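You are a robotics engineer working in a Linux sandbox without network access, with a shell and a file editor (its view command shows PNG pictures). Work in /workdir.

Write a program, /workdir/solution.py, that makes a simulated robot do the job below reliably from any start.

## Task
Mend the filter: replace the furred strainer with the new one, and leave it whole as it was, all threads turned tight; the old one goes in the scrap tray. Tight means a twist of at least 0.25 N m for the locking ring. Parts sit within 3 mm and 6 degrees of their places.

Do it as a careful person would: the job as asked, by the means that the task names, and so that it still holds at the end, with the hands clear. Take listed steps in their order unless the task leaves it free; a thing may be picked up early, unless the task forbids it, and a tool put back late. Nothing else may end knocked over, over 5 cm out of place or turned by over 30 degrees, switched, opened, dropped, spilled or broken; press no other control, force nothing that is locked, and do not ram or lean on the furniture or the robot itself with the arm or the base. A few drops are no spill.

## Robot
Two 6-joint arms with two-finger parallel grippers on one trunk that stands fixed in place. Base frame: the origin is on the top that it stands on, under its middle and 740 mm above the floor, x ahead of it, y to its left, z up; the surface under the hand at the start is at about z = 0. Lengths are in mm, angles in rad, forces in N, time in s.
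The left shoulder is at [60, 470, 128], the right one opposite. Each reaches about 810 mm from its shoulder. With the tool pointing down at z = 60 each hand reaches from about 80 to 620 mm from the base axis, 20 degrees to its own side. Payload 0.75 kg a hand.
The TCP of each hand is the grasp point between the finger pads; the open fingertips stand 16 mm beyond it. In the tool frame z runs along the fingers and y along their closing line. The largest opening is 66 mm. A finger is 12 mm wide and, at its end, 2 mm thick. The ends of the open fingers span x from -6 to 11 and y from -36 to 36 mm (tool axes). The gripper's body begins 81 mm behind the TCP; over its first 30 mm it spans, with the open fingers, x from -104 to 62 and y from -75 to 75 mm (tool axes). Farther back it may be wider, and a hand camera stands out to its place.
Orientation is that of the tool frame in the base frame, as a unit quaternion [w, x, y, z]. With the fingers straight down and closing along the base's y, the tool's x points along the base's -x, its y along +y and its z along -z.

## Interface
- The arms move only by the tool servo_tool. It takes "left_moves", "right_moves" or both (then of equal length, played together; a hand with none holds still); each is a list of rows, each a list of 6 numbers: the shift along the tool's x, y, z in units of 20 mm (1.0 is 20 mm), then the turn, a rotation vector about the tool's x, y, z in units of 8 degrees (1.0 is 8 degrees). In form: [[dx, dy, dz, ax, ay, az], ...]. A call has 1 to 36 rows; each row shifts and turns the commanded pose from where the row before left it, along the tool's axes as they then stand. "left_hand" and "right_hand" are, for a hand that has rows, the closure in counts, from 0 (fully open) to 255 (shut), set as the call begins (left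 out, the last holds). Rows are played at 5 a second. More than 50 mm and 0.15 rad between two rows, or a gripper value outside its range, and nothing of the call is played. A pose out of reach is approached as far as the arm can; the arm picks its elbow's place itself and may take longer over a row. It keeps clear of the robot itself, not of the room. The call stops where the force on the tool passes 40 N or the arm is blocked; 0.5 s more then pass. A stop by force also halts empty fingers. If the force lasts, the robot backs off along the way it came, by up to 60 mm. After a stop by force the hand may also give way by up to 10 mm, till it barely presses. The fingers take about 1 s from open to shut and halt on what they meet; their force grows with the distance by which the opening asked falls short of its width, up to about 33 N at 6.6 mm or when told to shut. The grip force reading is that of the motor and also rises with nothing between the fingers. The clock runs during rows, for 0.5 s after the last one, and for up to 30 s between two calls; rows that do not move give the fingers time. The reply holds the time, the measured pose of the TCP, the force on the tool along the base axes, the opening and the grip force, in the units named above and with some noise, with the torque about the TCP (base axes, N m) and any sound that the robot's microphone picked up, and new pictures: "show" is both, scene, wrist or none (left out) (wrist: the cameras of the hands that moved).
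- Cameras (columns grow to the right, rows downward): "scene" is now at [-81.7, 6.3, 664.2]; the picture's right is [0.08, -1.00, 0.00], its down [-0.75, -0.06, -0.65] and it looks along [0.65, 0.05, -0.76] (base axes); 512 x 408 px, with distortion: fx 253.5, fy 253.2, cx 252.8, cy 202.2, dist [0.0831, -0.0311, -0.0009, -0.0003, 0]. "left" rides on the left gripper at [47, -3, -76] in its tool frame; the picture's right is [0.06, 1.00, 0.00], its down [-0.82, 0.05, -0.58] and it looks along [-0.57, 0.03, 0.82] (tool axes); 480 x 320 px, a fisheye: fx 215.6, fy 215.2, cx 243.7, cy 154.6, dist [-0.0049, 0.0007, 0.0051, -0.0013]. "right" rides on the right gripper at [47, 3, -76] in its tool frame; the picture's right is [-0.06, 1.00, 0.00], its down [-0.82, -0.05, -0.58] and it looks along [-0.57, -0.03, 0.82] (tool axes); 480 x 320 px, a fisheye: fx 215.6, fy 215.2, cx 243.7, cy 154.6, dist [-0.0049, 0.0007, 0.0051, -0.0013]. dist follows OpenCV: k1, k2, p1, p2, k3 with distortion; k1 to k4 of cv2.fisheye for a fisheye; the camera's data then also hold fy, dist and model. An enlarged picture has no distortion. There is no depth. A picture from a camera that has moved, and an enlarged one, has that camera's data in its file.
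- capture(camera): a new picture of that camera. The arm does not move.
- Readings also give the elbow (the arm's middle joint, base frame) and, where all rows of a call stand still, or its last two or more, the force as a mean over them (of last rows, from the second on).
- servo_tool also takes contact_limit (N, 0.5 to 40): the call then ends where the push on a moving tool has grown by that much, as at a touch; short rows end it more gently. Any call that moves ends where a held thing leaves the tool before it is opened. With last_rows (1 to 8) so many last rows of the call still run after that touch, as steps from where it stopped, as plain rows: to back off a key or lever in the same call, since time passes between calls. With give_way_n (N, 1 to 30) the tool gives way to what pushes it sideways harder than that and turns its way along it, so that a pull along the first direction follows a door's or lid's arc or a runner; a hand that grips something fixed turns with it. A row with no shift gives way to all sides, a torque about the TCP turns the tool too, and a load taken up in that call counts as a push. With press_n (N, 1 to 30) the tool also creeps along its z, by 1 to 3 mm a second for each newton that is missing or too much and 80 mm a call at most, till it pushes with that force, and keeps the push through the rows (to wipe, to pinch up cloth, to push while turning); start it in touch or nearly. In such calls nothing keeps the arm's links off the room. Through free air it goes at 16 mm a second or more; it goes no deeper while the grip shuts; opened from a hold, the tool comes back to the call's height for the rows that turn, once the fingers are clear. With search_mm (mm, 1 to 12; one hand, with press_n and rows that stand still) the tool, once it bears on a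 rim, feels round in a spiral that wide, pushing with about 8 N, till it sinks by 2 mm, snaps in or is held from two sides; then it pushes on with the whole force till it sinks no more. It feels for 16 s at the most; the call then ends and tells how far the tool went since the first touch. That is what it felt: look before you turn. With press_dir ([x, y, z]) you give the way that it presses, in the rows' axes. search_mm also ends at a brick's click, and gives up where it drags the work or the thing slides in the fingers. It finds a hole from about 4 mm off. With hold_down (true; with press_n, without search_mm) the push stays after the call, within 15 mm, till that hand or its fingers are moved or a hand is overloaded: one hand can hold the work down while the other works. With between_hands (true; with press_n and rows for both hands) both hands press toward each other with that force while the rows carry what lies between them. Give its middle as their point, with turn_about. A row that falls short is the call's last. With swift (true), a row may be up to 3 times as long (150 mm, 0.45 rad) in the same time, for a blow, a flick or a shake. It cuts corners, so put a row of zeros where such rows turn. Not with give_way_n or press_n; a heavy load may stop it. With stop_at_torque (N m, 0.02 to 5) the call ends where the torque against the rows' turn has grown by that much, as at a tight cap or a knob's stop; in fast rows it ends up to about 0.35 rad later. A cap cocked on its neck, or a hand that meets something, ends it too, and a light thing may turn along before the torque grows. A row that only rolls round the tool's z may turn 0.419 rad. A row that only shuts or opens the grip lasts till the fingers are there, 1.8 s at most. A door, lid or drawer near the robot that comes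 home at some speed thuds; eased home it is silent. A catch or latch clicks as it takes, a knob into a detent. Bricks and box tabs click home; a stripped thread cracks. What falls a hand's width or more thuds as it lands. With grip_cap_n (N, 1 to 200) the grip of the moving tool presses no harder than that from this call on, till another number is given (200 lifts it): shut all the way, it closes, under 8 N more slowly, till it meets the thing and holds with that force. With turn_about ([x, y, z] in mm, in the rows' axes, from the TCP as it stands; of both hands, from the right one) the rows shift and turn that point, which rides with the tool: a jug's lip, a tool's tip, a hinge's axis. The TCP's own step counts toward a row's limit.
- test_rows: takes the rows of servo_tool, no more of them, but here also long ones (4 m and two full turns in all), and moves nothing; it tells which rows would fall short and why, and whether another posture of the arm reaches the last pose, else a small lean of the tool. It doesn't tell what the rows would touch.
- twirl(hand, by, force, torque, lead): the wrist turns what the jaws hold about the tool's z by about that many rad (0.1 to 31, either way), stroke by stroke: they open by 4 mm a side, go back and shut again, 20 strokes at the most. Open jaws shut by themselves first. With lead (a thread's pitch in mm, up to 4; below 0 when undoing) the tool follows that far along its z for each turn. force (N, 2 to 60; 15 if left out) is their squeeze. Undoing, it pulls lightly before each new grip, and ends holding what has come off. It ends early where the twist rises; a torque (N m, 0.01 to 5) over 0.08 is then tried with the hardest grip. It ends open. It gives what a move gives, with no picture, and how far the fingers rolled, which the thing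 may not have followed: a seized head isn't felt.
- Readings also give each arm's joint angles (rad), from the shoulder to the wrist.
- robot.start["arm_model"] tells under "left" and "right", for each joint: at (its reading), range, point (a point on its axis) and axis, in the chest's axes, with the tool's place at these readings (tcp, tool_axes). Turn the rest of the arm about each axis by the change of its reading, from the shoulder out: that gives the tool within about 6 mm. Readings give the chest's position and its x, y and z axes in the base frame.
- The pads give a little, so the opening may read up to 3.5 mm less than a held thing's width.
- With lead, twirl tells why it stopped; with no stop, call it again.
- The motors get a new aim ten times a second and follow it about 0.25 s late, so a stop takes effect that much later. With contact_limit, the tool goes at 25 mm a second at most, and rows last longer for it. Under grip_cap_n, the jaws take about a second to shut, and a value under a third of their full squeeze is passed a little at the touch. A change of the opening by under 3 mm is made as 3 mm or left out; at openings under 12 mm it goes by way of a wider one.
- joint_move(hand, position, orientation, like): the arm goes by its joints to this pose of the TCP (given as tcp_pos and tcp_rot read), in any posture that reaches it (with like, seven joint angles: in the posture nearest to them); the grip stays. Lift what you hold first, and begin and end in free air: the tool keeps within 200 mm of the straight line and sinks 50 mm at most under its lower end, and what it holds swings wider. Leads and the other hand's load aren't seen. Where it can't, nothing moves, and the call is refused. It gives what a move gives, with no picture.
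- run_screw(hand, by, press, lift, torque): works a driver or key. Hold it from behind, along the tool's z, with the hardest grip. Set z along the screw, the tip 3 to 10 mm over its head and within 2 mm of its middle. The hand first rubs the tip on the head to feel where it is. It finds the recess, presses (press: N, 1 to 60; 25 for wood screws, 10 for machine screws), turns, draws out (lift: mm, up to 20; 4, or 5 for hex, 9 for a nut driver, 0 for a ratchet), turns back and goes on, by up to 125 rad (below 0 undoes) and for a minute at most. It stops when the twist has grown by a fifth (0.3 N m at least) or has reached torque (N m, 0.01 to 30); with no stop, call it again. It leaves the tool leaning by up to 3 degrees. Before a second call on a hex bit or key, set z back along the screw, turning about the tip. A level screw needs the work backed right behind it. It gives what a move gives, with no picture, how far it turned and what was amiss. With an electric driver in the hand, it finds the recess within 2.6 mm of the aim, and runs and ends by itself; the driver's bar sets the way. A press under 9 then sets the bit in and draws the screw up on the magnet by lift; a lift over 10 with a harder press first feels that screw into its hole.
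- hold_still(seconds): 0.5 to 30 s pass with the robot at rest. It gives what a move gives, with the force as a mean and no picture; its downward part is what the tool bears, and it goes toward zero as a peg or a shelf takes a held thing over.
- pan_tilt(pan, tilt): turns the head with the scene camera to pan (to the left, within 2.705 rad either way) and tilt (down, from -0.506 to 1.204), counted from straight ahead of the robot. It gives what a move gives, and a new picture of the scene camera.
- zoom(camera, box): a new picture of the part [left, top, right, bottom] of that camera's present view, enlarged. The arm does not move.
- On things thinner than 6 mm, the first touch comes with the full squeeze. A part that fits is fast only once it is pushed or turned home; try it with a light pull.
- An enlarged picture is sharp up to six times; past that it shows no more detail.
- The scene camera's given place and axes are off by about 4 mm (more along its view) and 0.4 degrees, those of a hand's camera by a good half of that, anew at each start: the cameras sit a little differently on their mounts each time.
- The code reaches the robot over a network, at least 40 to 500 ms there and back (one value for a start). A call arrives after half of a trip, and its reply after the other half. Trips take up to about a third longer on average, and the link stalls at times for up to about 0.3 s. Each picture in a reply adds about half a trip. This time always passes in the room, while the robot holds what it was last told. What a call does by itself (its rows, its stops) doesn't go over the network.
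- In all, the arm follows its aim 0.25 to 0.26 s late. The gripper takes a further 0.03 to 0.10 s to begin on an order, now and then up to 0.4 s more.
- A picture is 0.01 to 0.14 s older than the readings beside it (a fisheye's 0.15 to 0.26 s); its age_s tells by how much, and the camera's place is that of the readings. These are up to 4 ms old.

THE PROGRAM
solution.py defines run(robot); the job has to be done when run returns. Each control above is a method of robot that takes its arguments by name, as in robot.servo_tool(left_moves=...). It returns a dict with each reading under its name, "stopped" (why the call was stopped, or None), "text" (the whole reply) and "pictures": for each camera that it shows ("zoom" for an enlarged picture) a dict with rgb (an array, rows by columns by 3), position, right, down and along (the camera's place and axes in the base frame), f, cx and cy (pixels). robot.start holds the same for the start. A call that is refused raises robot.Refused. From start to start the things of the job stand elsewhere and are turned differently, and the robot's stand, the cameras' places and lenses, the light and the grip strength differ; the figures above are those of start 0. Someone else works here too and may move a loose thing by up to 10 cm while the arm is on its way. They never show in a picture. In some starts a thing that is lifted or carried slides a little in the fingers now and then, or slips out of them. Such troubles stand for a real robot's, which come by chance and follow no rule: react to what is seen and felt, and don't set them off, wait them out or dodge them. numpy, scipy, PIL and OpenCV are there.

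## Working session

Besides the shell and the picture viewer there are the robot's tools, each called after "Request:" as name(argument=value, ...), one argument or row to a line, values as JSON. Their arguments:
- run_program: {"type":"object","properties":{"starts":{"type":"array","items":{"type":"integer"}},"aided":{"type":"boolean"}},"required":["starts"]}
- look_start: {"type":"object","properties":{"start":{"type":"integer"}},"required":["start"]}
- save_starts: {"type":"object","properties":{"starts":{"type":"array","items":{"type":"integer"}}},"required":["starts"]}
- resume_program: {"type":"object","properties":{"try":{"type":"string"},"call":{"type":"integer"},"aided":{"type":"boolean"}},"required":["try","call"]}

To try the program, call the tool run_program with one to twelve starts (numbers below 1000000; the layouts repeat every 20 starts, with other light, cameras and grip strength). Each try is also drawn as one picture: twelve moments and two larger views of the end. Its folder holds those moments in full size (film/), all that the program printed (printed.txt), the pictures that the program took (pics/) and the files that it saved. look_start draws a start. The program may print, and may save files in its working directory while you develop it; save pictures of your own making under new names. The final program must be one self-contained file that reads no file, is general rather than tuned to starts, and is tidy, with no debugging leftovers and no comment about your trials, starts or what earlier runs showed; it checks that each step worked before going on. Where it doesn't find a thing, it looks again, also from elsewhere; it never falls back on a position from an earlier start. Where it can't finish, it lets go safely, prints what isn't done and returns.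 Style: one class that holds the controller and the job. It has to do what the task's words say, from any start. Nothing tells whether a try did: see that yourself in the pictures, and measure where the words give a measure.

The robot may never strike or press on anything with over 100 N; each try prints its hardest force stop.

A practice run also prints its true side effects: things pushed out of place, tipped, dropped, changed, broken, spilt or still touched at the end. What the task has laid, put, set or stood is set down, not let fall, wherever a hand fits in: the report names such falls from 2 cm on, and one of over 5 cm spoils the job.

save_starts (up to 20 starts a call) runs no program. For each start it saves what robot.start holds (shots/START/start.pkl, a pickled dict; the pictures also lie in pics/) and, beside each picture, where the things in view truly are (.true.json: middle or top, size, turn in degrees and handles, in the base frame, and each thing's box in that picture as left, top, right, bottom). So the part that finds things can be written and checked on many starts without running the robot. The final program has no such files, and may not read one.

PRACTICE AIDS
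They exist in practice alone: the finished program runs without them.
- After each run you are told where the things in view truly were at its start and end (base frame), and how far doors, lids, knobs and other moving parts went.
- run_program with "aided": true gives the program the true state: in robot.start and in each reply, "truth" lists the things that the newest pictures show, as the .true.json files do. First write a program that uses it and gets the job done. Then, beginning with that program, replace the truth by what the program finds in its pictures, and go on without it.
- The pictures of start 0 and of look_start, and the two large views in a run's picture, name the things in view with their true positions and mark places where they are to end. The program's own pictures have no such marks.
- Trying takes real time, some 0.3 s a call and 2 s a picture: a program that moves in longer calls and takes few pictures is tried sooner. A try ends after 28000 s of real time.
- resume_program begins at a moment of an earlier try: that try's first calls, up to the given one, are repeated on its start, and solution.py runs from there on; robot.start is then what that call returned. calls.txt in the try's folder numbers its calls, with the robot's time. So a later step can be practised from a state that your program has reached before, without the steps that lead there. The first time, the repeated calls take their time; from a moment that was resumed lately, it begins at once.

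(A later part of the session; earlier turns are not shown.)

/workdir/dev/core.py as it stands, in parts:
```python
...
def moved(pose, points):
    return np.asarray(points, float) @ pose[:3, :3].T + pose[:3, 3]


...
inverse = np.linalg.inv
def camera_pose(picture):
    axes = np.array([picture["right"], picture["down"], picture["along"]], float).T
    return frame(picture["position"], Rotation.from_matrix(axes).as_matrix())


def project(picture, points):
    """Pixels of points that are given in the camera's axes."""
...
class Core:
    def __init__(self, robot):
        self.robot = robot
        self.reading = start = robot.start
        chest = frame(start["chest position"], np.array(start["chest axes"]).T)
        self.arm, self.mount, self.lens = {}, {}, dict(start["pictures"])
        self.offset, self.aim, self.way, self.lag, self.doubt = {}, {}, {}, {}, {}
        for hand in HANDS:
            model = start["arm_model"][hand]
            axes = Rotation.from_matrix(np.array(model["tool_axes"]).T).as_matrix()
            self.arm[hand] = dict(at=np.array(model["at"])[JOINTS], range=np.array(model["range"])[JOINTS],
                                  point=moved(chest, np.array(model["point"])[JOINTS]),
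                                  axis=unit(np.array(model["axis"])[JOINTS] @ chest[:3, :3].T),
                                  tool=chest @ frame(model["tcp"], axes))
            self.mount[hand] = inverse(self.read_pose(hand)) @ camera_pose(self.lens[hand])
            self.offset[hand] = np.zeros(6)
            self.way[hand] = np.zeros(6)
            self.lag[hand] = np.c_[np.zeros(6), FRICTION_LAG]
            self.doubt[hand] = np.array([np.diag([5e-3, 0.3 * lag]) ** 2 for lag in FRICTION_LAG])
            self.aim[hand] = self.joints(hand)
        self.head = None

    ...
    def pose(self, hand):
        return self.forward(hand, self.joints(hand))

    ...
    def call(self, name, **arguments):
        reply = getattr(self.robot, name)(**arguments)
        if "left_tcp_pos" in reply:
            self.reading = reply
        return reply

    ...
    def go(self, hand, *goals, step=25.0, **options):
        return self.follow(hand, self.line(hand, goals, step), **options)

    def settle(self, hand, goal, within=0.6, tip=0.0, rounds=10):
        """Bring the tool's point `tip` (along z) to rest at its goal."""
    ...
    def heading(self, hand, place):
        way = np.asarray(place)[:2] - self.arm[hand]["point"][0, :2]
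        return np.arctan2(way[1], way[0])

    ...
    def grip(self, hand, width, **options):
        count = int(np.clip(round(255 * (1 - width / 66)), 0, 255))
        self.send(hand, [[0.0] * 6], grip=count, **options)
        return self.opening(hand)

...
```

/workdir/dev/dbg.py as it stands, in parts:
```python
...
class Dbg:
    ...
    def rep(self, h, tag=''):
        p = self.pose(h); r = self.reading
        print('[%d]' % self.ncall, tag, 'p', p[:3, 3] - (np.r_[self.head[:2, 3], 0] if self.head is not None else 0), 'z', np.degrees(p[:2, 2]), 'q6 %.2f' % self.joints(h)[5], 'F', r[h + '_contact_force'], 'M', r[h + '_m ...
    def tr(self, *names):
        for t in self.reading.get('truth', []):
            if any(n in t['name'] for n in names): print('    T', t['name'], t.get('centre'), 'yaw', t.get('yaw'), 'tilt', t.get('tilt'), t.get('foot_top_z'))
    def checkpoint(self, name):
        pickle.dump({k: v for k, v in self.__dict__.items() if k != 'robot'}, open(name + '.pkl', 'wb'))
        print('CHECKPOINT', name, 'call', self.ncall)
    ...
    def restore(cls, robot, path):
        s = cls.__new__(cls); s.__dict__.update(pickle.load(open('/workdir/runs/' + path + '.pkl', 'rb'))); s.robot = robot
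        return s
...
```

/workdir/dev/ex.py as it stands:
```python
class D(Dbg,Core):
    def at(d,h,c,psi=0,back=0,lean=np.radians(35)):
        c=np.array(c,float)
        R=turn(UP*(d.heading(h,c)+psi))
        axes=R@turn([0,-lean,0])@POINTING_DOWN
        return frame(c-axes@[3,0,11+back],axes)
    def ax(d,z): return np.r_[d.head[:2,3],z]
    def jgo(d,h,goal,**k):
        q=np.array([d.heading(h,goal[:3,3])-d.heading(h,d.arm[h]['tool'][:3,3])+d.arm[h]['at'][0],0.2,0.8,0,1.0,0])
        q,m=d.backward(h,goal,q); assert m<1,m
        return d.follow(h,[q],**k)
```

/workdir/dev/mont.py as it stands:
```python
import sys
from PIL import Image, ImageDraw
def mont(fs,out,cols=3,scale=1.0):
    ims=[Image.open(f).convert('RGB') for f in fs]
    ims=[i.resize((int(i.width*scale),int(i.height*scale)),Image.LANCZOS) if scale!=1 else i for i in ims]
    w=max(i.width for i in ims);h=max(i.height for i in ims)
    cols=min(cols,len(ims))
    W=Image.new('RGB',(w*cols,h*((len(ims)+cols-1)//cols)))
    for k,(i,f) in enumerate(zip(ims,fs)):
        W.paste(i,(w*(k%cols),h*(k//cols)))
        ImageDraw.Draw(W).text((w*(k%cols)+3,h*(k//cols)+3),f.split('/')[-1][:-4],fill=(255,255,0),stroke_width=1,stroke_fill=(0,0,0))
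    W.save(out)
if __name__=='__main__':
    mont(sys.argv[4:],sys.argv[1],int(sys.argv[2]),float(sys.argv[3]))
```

View /tmp/a.png

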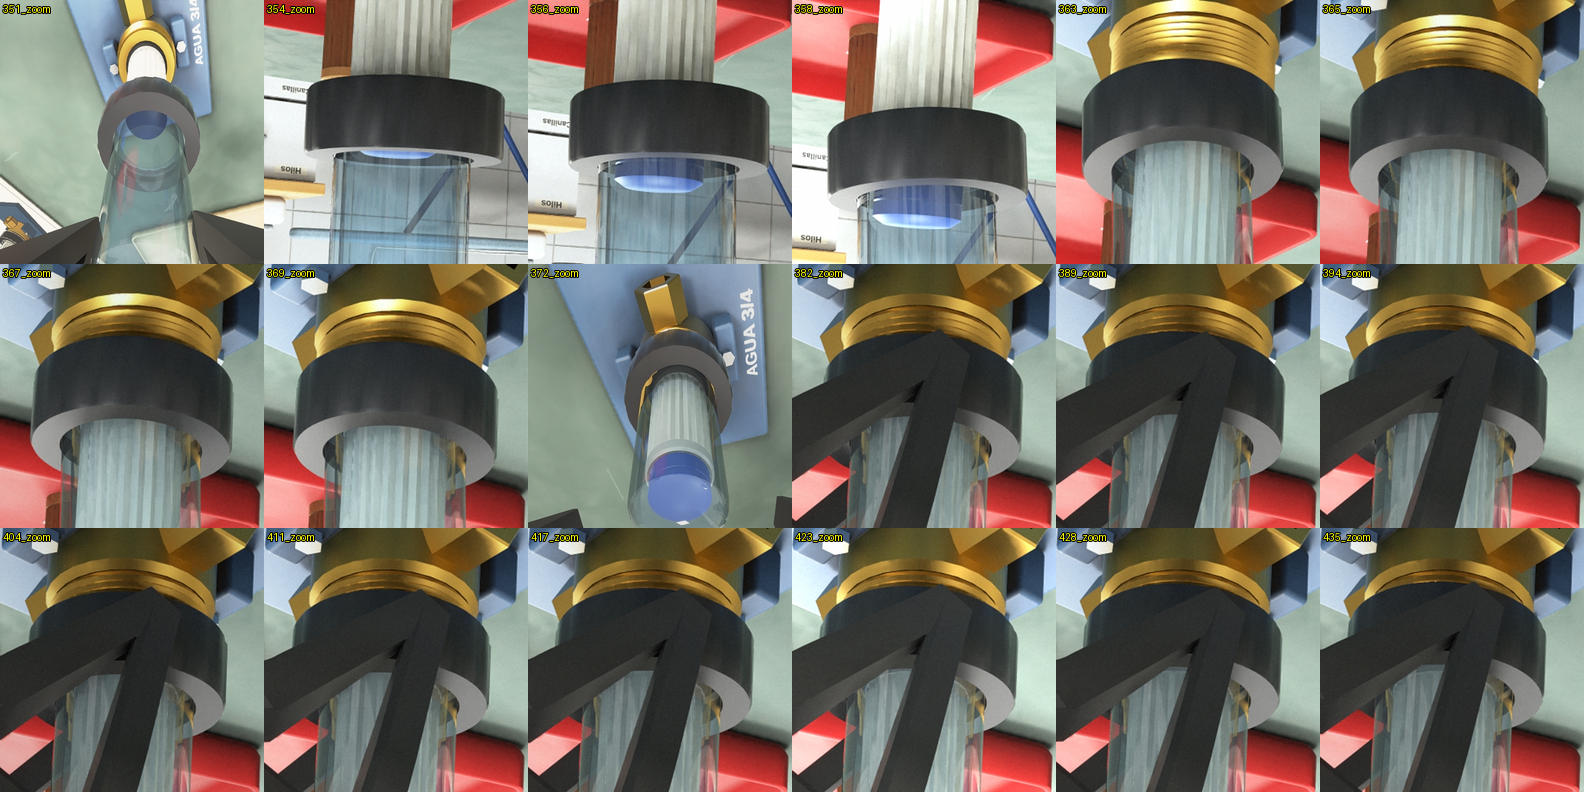

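```bash
cd /workdir && cat > dev/e13.py <<'E'
def run(robot):
    d=D.restore(robot,'014_start6/t8'); h='right'
    d.head[:2,3]=[269,-17]
    z=58
    for k in range(2):
        d.go(h,*[d.at(h,d.ax(z),p) for p in np.linspace(-.9,.9,20)])
        d.settle(h,d.at(h,d.ax(z),.9),1.0)
        d.grip(h,0); d.rep(h,'shut')
        d.checkpoint('u%d'%k)
        for p in np.arange(.8,-.91,-.1) if k else [.6,.3,0,-.3,-.6,-.9]:
            d.go(h,*[d.at(h,d.ax(z-.5+.3*(p-.9)),pp) for pp in ([p+.2,p+.1,p] if not k else [p+.05,p])],free=False)
            r=d.call('hold_still',seconds=0.5)
            d.call('capture',camera='left')
            P=d.pose(h); F=np.array(r[h+'_contact_force']); M=np.array(r[h+'_moment'])+np.cross(P[:3,3]-d.ax(z),F)/1e3
            psi=np.arctan2(-P[1,0],-P[0,0])-d.heading(h,d.ax(0))
            print('%.2f psi %.3f'%(p,psi),'F',F,'M',M,'ring',d.truth['locking ring']['yaw'],d.truth['locking ring']['foot_top_z'],'head',d.truth['inlet filter head']['yaw'],d.truth['inlet filter head']['centre'],r[h+'_opening'])
            if abs(d.truth['inlet filter head']['yaw']+103)>20: break
        d.grip(h,66); d.tr('ring','head','bowl')
E
cat dev/core.py dev/dbg.py dev/ex.py dev/e13.py > solution.py
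```

```text
(no output)
```

Request:
resume_program(
  try="014_start6",
  call=381,
  aided=true,
)

```text
start 6: the program ran to its end; ended at 652 s after 78 calls; force stops 0; side effects: none; picture: runs/015_start6/film.png
truly, at the start (base frame, mm): inlet filter head middle [272.0, -14.0, 36.0], turned -104.0 degrees; new strainer middle [252.0, 274.0, 43.0], turned -99.0 degrees; centring cap middle [272.0, -14.0, 136.0], turned -104.0 degrees; filter bowl middle [272.0, -14.0, 103.0], turned -104.0 degrees; locking ring middle [272.0, -14.0, 54.0], turned -104.0 degrees; furred strainer middle [272.0, -14.0, 97.0], turned -104.0 degrees; scrap top [337.0, -236.0, 4.0], turned -90.0 degrees; scrap tray middle [337.0, -236.0, 13.0], turned -90.0 degrees; cartridge tray middle [320.0, 319.0, 7.0], turned -99.0 degrees; filter leaflet middle [610.0, 48.0, 133.0], turned -90.0 degrees
truly, at the end (base frame, mm): inlet filter head middle [261.0, -18.0, 36.0], turned -115.0 degrees; new strainer middle [261.0, -18.0, 97.0], turned -138.0 degrees; centring cap middle [261.0, -18.0, 136.0], turned -120.0 degrees; filter bowl middle [261.0, -19.0, 103.0], turned -114.0 degrees; locking ring middle [261.0, -18.0, 54.0], turned 55.0 degrees; furred strainer middle [338.0, -232.0, 43.0], turned -128.0 degrees; scrap top [337.0, -236.0, 4.0], turned -90.0 degrees; scrap tray middle [337.0, -236.0, 13.0], turned -90.0 degrees; cartridge tray middle [320.0, 319.0, 7.0], turned -99.0 degrees; filter leaflet middle [610.0, 48.0, 133.0], turned -90.0 degrees
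[268.0, -19.0, 36.0] 56.8
[416] TEXT capture ['taken']
0.50 psi 0.511 F [ 4.7  6.8 -5.5] M [-0.09  0.28  0.14] ring 112.0 [45.0, 64.0] head -102.0 [268.0, -19.0, 36.0] 56.8
[419] TEXT capture ['taken']
0.40 psi 0.416 F [ 3.4  4.6 -5.1] M [-0.06  0.24  0.1 ] ring 107.0 [45.0, 64.0] head -102.0 [268.0, -19.0, 36.0] 56.8
[422] TEXT capture ['taken']
0.30 psi 0.312 F [ 1.3  3.5 -3.7] M [-0.15  0.2   0.12] ring 101.0 [45.0, 64.0] head -102.0 [268.0, -19.0, 36.0] 56.8
[425] TEXT capture ['taken']
0.20 psi 0.211 F [ 3.2  6.2 -4.8] M [-0.1   0.34  0.13] ring 95.0 [45.0, 64.0] head -102.0 [268.0, -19.0, 36.0] 56.8
[428] TEXT capture ['taken']
0.10 psi 0.106 F [ 3.2  5.7 -6.1] M [-0.01  0.31  0.01] ring 89.0 [45.0, 64.0] head -102.0 [268.0, -19.0, 36.0] 56.8
[431] TEXT capture ['taken']
0.00 psi 0.004 F [ 4.2  6.2 -5.3] M [0.02 0.4  0.16] ring 83.0 [45.0, 64.0] head -102.0 [268.0, -19.0, 36.0] 56.8
[434] TEXT capture ['taken']
-0.10 psi -0.092 F [ 0.1 -3.8  0.5] M [0.43 0.44 0.27] ring 78.0 [45.0, 64.0] head -102.0 [268.0, -19.0, 36.0] 56.8
[437] TEXT capture ['taken']
-0.20 psi -0.180 F [ 1.  -1.6  0.1] M [0.5  0.41 0.54] ring 73.0 [45.0, 64.0] head -103.0 [268.0, -19.0, 36.0] 56.8
[440] TEXT capture ['taken']
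-0.30 psi -0.266 F [-1.  -5.9  1.3] M [0.55 0.38 0.8 ] ring 69.0 [45.0, 64.0] head -104.0 [266.0, -19.0, 36.0] 56.8
[443] TEXT capture ['taken']
-0.40 psi -0.355 F [-0.3 -4.9 -0.2] M [0.24 0.27 0.79] ring 67.0 [45.0, 64.0] head -105.0 [266.0, -19.0, 36.0] 57.2
[446] TEXT capture ['taken']
-0.50 psi -0.467 F [ 0.3 -2.   0.6] M [0.19 0.17 0.55] ring 66.0 [45.0, 64.0] head -105.0 [266.0, -19.0, 36.0] 56.8
[449] TEXT capture ['taken']
-0.60 psi -0.570 F [-0.3 -4.8  0.9] M [0.28 0.2  0.62] ring 66.0 [45.0, 64.0] head -105.0 [266.0, -19.0, 36.0] 56.2
[452] TEXT capture ['taken']
-0.70 psi -0.656 F [ 0.4 -4.5  1.6] M [0.17 0.17 0.85] ring 64.0 [45.0, 64.0] head -106.0 [264.0, -20.0, 36.0] 56.4
[455] TEXT capture ['taken']
-0.80 psi -0.747 F [-1.1 -6.2  1.5] M [-0.03  0.07  0.87] ring 60.0 [45.0, 64.0] head -111.0 [262.0, -19.0, 36.0] 56.4
[458] TEXT capture ['taken']
-0.90 psi -0.846 F [-1.1 -6.   1.8] M [0.08 0.07 0.89] ring 55.0 [45.0, 64.0] head -115.0 [261.0, -18.0, 36.0] 56.6
    T inlet filter head [261.0, -18.0, 36.0] yaw -115.0 tilt 0 [0.0, 71.0]
    T centring cap [261.0, -18.0, 136.0] yaw -120.0 tilt 0 [128.0, 143.0]
    T filter bowl [261.0, -19.0, 103.0] yaw -114.0 tilt 0 [54.0, 152.0]
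    T locking ring [261.0, -18.0, 54.0] yaw 55.0 tilt 0 [45.0, 64.0]
```

```bash
cd /workdir && grep -v "centring" runs/015_start6/printed.txt | head -75
```

```text
[382] settle 0 [-0.79 -0.28  0.48] 0.07 
[383] shut p [ 3.73 -2.8  68.03] z [-14.67  29.27] q6 -1.53 F [-2.7, -2.1, 0.0] M [0.29, -0.28, -0.11] op 56.8 32.4
CHECKPOINT u0 call 383
[386] TEXT capture ['taken']
0.60 psi 0.596 F [ 6.2  9.8 -5.5] M [-0.23  0.58  0.12] ring -141.0 [46.0, 65.0] head -103.0 [269.0, -17.0, 36.0] 56.8
[389] TEXT capture ['taken']
0.30 psi 0.302 F [ 7.2 11.3 -5.4] M [-0.12  0.46  0.01] ring -158.0 [46.0, 65.0] head -103.0 [269.0, -17.0, 36.0] 56.8
[392] TEXT capture ['taken']
0.00 psi 0.000 F [ 5.9  8.9 -6.3] M [0.01 0.35 0.05] ring -175.0 [46.0, 65.0] head -103.0 [269.0, -17.0, 36.0] 56.8
[395] TEXT capture ['taken']
-0.30 psi -0.297 F [-0.1 -2.9  0.5] M [ 0.28  0.11 -0.01] ring 169.0 [45.0, 64.0] head -102.0 [268.0, -19.0, 36.0] 56.6
[398] TEXT capture ['taken']
-0.60 psi -0.595 F [-1.5 -4.7  1.9] M [0.33 0.21 0.11] ring 152.0 [45.0, 64.0] head -102.0 [268.0, -19.0, 36.0] 56.6
[401] TEXT capture ['taken']
-0.90 psi -0.893 F [ 0.  -3.8 -0.3] M [0.62 0.13 0.17] ring 135.0 [45.0, 64.0] head -102.0 [268.0, -19.0, 36.0] 56.6
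    T inlet filter head [268.0, -19.0, 36.0] yaw -102.0 tilt 0 [0.0, 71.0]
    T filter bowl [268.0, -19.0, 103.0] yaw -101.0 tilt 0 [54.0, 152.0]
    T locking ring [268.0, -19.0, 55.0] yaw 135.0 tilt 0 [45.0, 64.0]
[403] settle 0 [0.03 0.78 0.34] 0.2 
[404] shut p [ 2.54 -4.07 68.56] z [-14.83  29.2 ] q6 -1.53 F [-3.4, -3.2, 1.6] M [0.23, -0.21, -0.13] op 56.8 32.7
CHECKPOINT u1 call 404
[407] TEXT capture ['taken']
0.80 psi 0.814 F [ 3.1  1.9 -1.6] M [ 0.12 -0.06  0.11] ring 130.0 [45.0, 64.0] head -102.0 [268.0, -19.0, 36.0] 56.8
[410] TEXT capture ['taken']
0.70 psi 0.712 F [ 3.2  4.2 -4.3] M [-0.06  0.16  0.12] ring 124.0 [45.0, 64.0] head -102.0 [268.0, -19.0, 36.0] 56.8
[413] TEXT capture ['taken']
0.60 psi 0.610 F [ 4.7  5.5 -3.7] M [-0.11  0.42  0.18] ring 118.0 [45.0, 64.0] head -102.0 [268.0, -19.0, 36.0] 56.8
[416] TEXT capture ['taken']
0.50 psi 0.511 F [ 4.7  6.8 -5.5] M [-0.09  0.28  0.14] ring 112.0 [45.0, 64.0] head -102.0 [268.0, -19.0, 36.0] 56.8
[419] TEXT capture ['taken']
0.40 psi 0.416 F [ 3.4  4.6 -5.1] M [-0.06  0.24  0.1 ] ring 107.0 [45.0, 64.0] head -102.0 [268.0, -19.0, 36.0] 56.8
[422] TEXT capture ['taken']
0.30 psi 0.312 F [ 1.3  3.5 -3.7] M [-0.15  0.2   0.12] ring 101.0 [45.0, 64.0] head -102.0 [268.0, -19.0, 36.0] 56.8
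[425] TEXT capture ['taken']
0.20 psi 0.211 F [ 3.2  6.2 -4.8] M [-0.1   0.34  0.13] ring 95.0 [45.0, 64.0] head -102.0 [268.0, -19.0, 36.0] 56.8
[428] TEXT capture ['taken']
0.10 psi 0.106 F [ 3.2  5.7 -6.1] M [-0.01  0.31  0.01] ring 89.0 [45.0, 64.0] head -102.0 [268.0, -19.0, 36.0] 56.8
[431] TEXT capture ['taken']
0.00 psi 0.004 F [ 4.2  6.2 -5.3] M [0.02 0.4  0.16] ring 83.0 [45.0, 64.0] head -102.0 [268.0, -19.0, 36.0] 56.8
[434] TEXT capture ['taken']
-0.10 psi -0.092 F [ 0.1 -3.8  0.5] M [0.43 0.44 0.27] ring 78.0 [45.0, 64.0] head -102.0 [268.0, -19.0, 36.0] 56.8
[437] TEXT capture ['taken']
-0.20 psi -0.180 F [ 1.  -1.6  0.1] M [0.5  0.41 0.54] ring 73.0 [45.0, 64.0] head -103.0 [268.0, -19.0, 36.0] 56.8
[440] TEXT capture ['taken']
-0.30 psi -0.266 F [-1.  -5.9  1.3] M [0.55 0.38 0.8 ] ring 69.0 [45.0, 64.0] head -104.0 [266.0, -19.0, 36.0] 56.8
[443] TEXT capture ['taken']
-0.40 psi -0.355 F [-0.3 -4.9 -0.2] M [0.24 0.27 0.79] ring 67.0 [45.0, 64.0] head -105.0 [266.0, -19.0, 36.0] 57.2
[446] TEXT capture ['taken']
-0.50 psi -0.467 F [ 0.3 -2.   0.6] M [0.19 0.17 0.55] ring 66.0 [45.0, 64.0] head -105.0 [266.0, -19.0, 36.0] 56.8
[449] TEXT capture ['taken']
-0.60 psi -0.570 F [-0.3 -4.8  0.9] M [0.28 0.2  0.62] ring 66.0 [45.0, 64.0] head -105.0 [266.0, -19.0, 36.0] 56.2
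[452] TEXT capture ['taken']
-0.70 psi -0.656 F [ 0.4 -4.5  1.6] M [0.17 0.17 0.85] ring 64.0 [45.0, 64.0] head -106.0 [264.0, -20.0, 36.0] 56.4
[455] TEXT capture ['taken']
-0.80 psi -0.747 F [-1.1 -6.2  1.5] M [-0.03  0.07  0.87] ring 60.0 [45.0, 64.0] head -111.0 [262.0, -19.0, 36.0] 56.4
[458] TEXT capture ['taken']
-0.90 psi -0.846 F [-1.1 -6.   1.8] M [0.08 0.07 0.89] ring 55.0 [45.0, 64.0] head -115.0 [261.0, -18.0, 36.0] 56.6
    T inlet filter head [261.0, -18.0, 36.0] yaw -115.0 tilt 0 [0.0, 71.0]
    T filter bowl [261.0, -19.0, 103.0] yaw -114.0 tilt 0 [54.0, 152.0]
    T locking ring [261.0, -18.0, 54.0] yaw 55.0 tilt 0 [45.0, 64.0]
```

```bash
cd /workdir
cat > dev/col.py <<'E'
import sys,pickle,json; sys.path.insert(0,'dev')
from core import *
np.set_printoptions(precision=2,suppress=True,linewidth=200)
def med(p,pts):
    c=moved(inverse(camera_pose(p)),pts); uv=project(p,c); h,w=p['rgb'].shape[:2]
    k=(c[:,2]>0)&(uv[:,0]>0)&(uv[:,0]<w-1)&(uv[:,1]>0)&(uv[:,1]<h-1)
    v=p['rgb'][uv[k,1].round().astype(int),uv[k,0].round().astype(int)].astype(float)
    L=np.log(v+10); return np.median(L-L[:,1:2],0)[[0,2]],np.median(v[:,1]) if k.any() else 0,k.mean()
g=np.array([[x,y,0] for x in range(80,460,10) for y in range(-400,400,10)],float)
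for s in range(20):
    st=pickle.load(open(f'shots/{s}/start.pkl','rb'))
    T={t['name']:t for t in json.load(open(f'shots/{s}/pics/000_scene.true.json'))['things']}
    p=st['pictures']['scene']; tb=med(p,g)[0]
    r=lambda n,z,d,off=(0,0):np.r_[np.array(T[n]['centre'][:2])+off,z]+np.random.uniform(-1,1,(100,3))*[d,d,0]
    o=[med(p,r('new strainer',55,6)),med(p,r('cartridge tray',4,60)),med(p,r('scrap tray',4,70)),med(p,r('inlet filter head',10,50,(-15,0)))]
    print(s,[ (med(st['pictures'][c],g)[0],int(med(st['pictures'][c],g)[1])) for c in('scene','left','right')].__repr__().replace('array',''),'|',*[(a[0]-tb,int(a[1])).__repr__().replace('array','') for a in o])
E
python3 dev/col.py; python3 dev/mont.py /tmp/a.png 4 0.8 shots/{1,4,8,11}/pics/000_left.png shots/{1,4,8,11}/pics/000_right.png
```

```text
0 [(([-0.09, -0.07]), 167), (([-0.03, -0.08]), 165), (([-0.03, -0.1 ]), 162)] | (([0.09, 0.06]), 255) (([ 0.12, -0.12]), 246) (([0.75, 0.04]), 127) (([-0.06,  0.23]), 114)
1 [(([-0.11, -0.09]), 152), (([ 0.  , -0.08]), 147), (([ 0.  , -0.09]), 156)] | (([0.1 , 0.07]), 233) (([ 0.15, -0.08]), 236) (([0.93, 0.05]), 104) (([-0.02,  0.18]), 93)
2 [(([-0.1 , -0.09]), 137), (([-0.05, -0.07]), 162), (([-0.07, -0.09]), 124)] | (([0.11, 0.06]), 245) (([ 0.17, -0.13]), 228) (([0.95, 0.05]), 99) (([-0.01,  0.21]), 93)
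3 [(([-0.11, -0.05]), 139), (([-0.09, -0.01]), 154), (([-0.14,  0.  ]), 145)] | (([0.12, 0.  ]), 244) (([ 0.21, -0.15]), 223) (([1.01, 0.06]), 96) (([-0.02,  0.18]), 101)
4 [(([-0.25,  0.01]), 110), (([-0.09, -0.01]), 145), (([-0.08, -0.03]), 161)] | (([0.14, 0.03]), 202) (([ 0.2 , -0.15]), 176) (([1.03, 0.06]), 78) (([-0.08,  0.27]), 92)
5 [(([-0.16, -0.07]), 116), (([ 0.  , -0.05]), 159), (([-0.12, -0.05]), 137)] | (([0.14, 0.02]), 222) (([ 0.21, -0.15]), 206) (([1.11, 0.06]), 81) (([-0.01,  0.19]), 78)
6 [(([-0.1 , -0.06]), 147), (([-0.09, -0.07]), 161), (([-0.06, -0.1 ]), 146)] | (([0.1 , 0.04]), 237) (([ 0.18, -0.14]), 220) (([0.92, 0.05]), 105) (([-0.  ,  0.12]), 99)
7 [(([-0.13, -0.09]), 158), (([ 0.  , -0.08]), 146), (([-0.14, -0.08]), 178)] | (([0.12, 0.07]), 248) (([ 0.17, -0.1 ]), 240) (([0.9 , 0.06]), 109) (([-0.02,  0.19]), 101)
8 [(([-0.11, -0.04]), 119), (([-0.04, -0.03]), 145), (([-0.01, -0.09]), 130)] | (([0.11, 0.04]), 220) (([ 0.19, -0.15]), 201) (([1.04, 0.05]), 84) (([0.01, 0.17]), 76)
9 [(([-0.12, -0.03]), 146), (([-0.02, -0.  ]), 196), (([-0.1 , -0.04]), 154)] | (([0.12, 0.  ]), 227) (([ 0.17, -0.13]), 225) (([0.96, 0.06]), 102) (([0.  , 0.15]), 95)
10 [(([-0.07, -0.14]), 111), (([-0.06, -0.07]), 180), (([-0.05, -0.14]), 149)] | (([0.09, 0.08]), 222) (([ 0.21, -0.16]), 176) (([1.12, 0.06]), 70) (([-0.04,  0.22]), 77)
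11 [(([-0.23, -0.01]), 160), (([ 0.  , -0.06]), 143), (([-0.11, -0.06]), 147)] | (([0.17, 0.  ]), 255) (([ 0.19, -0.13]), 250) (([1.01, 0.05]), 107) (([-0.06,  0.27]), 111)
12 [(([-0.17,  0.  ]), 140), (([-0.07, -0.01]), 147), (([-0.16, -0.01]), 133)] | (([0.13, 0.  ]), 247) (([ 0.21, -0.15]), 226) (([1.  , 0.06]), 103) (([-0.03,  0.15]), 87)
13 [(([-0.14, -0.09]), 126), (([-0.04, -0.06]), 154), (([-0.06, -0.11]), 165)] | (([0.12, 0.04]), 216) (([ 0.2 , -0.15]), 197) (([1.13, 0.06]), 79) (([-0.01,  0.2 ]), 85)
14 [(([-0.14, -0.09]), 142), (([ 0.  , -0.09]), 181), (([-0.01, -0.07]), 101)] | (([0.13, 0.06]), 251) (([ 0.18, -0.12]), 244) (([1.06, 0.06]), 95) (([-0.02,  0.19]), 95)
15 [(([-0.1 , -0.07]), 144), (([-0.09, -0.04]), 170), (([-0.05, -0.07]), 155)] | (([0.11, 0.04]), 218) (([ 0.16, -0.11]), 221) (([0.92, 0.04]), 104) (([0.02, 0.1 ]), 95)
16 [(([-0.13, -0.04]), 130), (([-0.  , -0.03]), 168), (([-0.11, -0.03]), 158)] | (([0.12, 0.03]), 221) (([ 0.19, -0.15]), 207) (([1.02, 0.04]), 90) (([-0.05,  0.24]), 86)
17 [(([-0.13, -0.01]), 129), (([-0.06, -0.02]), 171), (([-0.12,  0.02]), 152)] | (([0.12, 0.01]), 226) (([ 0.18, -0.13]), 209) (([1.04, 0.06]), 85) (([0.  , 0.19]), 82)
18 [(([-0.13, -0.06]), 146), (([ 0.  , -0.05]), 162), (([-0.16, -0.03]), 181)] | (([0.13, 0.04]), 235) (([ 0.18, -0.12]), 228) (([1.04, 0.05]), 94) (([-0.05,  0.23]), 105)
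19 [(([-0.09, -0.11]), 129), (([-0.04, -0.05]), 171), (([-0.05, -0.09]), 157)] | (([0.1 , 0.07]), 226) (([ 0.18, -0.14]), 198) (([1.06, 0.06]), 78) (([-0.04,  0.2 ]), 89)
```

View /tmp/a.png

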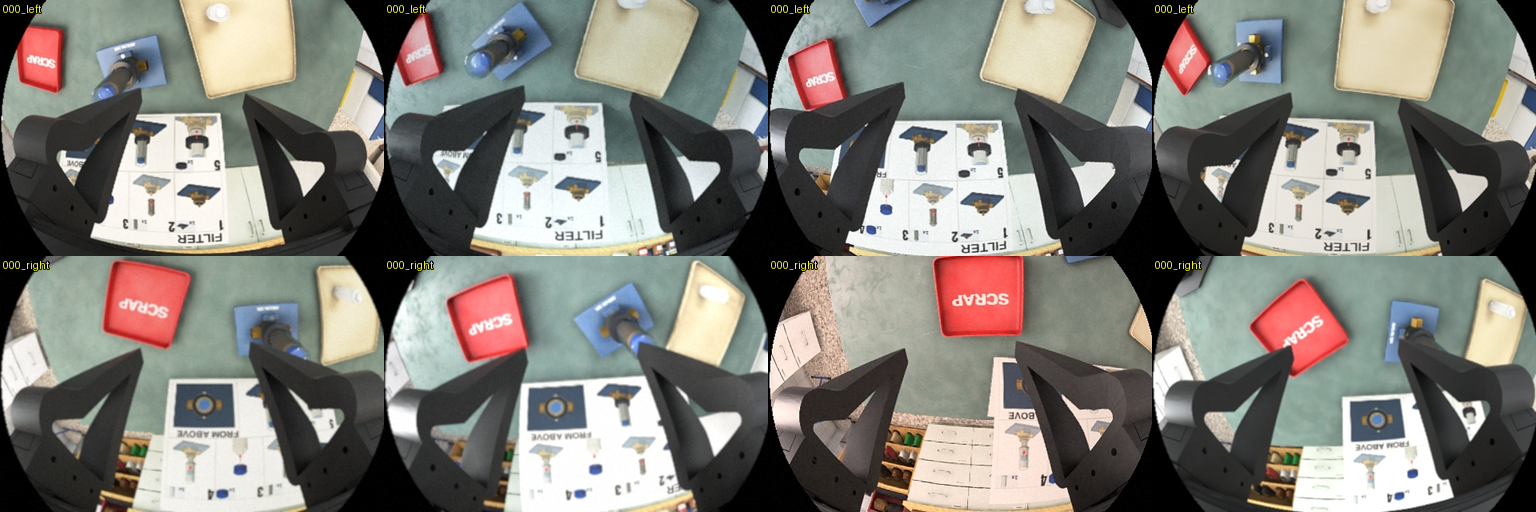

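```bash
cd /workdir && cat > dev/tint.py <<'E'
import numpy as np, cv2, sys
def tints(rgb):
    r,g,b=np.moveaxis(np.log(cv2.GaussianBlur(rgb.astype(np.float32),(0,0),1.0)+20),2,0)
    light=(r+g+b)/3
    return dict(blue=np.clip(2*b-g-r,-0.1,None)/2, rust=np.clip(r-g,-0.05,0.3),
      white=0.5*np.minimum(np.minimum(r,g),b)-np.clip(r-b+0.05,0,0.4),
      dark=-0.3*light-np.clip(2*g-r-b,0,0.2)-0.7*np.clip(np.abs(b-r)-0.1,0,0.4))
R='runs/%s_start6/pics/%s_zoom.png'
L=[('012','207','rust'),('012','230','rust'),('012','249','white'),('012','262','white'),('012','278','white'),('013','308','white'),
('013','308','blue'),('013','320','blue'),('013','337','blue'),('013','342','blue'),('013','349','blue'),('014','372','blue'),
('013','337','dark'),('013','342','dark'),('013','349','dark'),('014','372','dark'),('008','014','dark'),('008','017','dark')]
out=[]
for a,b,t in L:
    I=cv2.imread(R%(a,b)); T=tints(I[:,:,::-1])[t]; T=np.clip(128+(T-np.median(T))*400,0,255).astype(np.uint8)
    out.append(cv2.resize(np.vstack([I,np.dstack([T]*3)]),(280,560),interpolation=cv2.INTER_AREA))
cv2.imwrite('/tmp/a.png',np.vstack([np.hstack(out[i:i+6]) for i in range(0,18,6)]))
E
python3 dev/tint.py
```

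```text
(no output)
```

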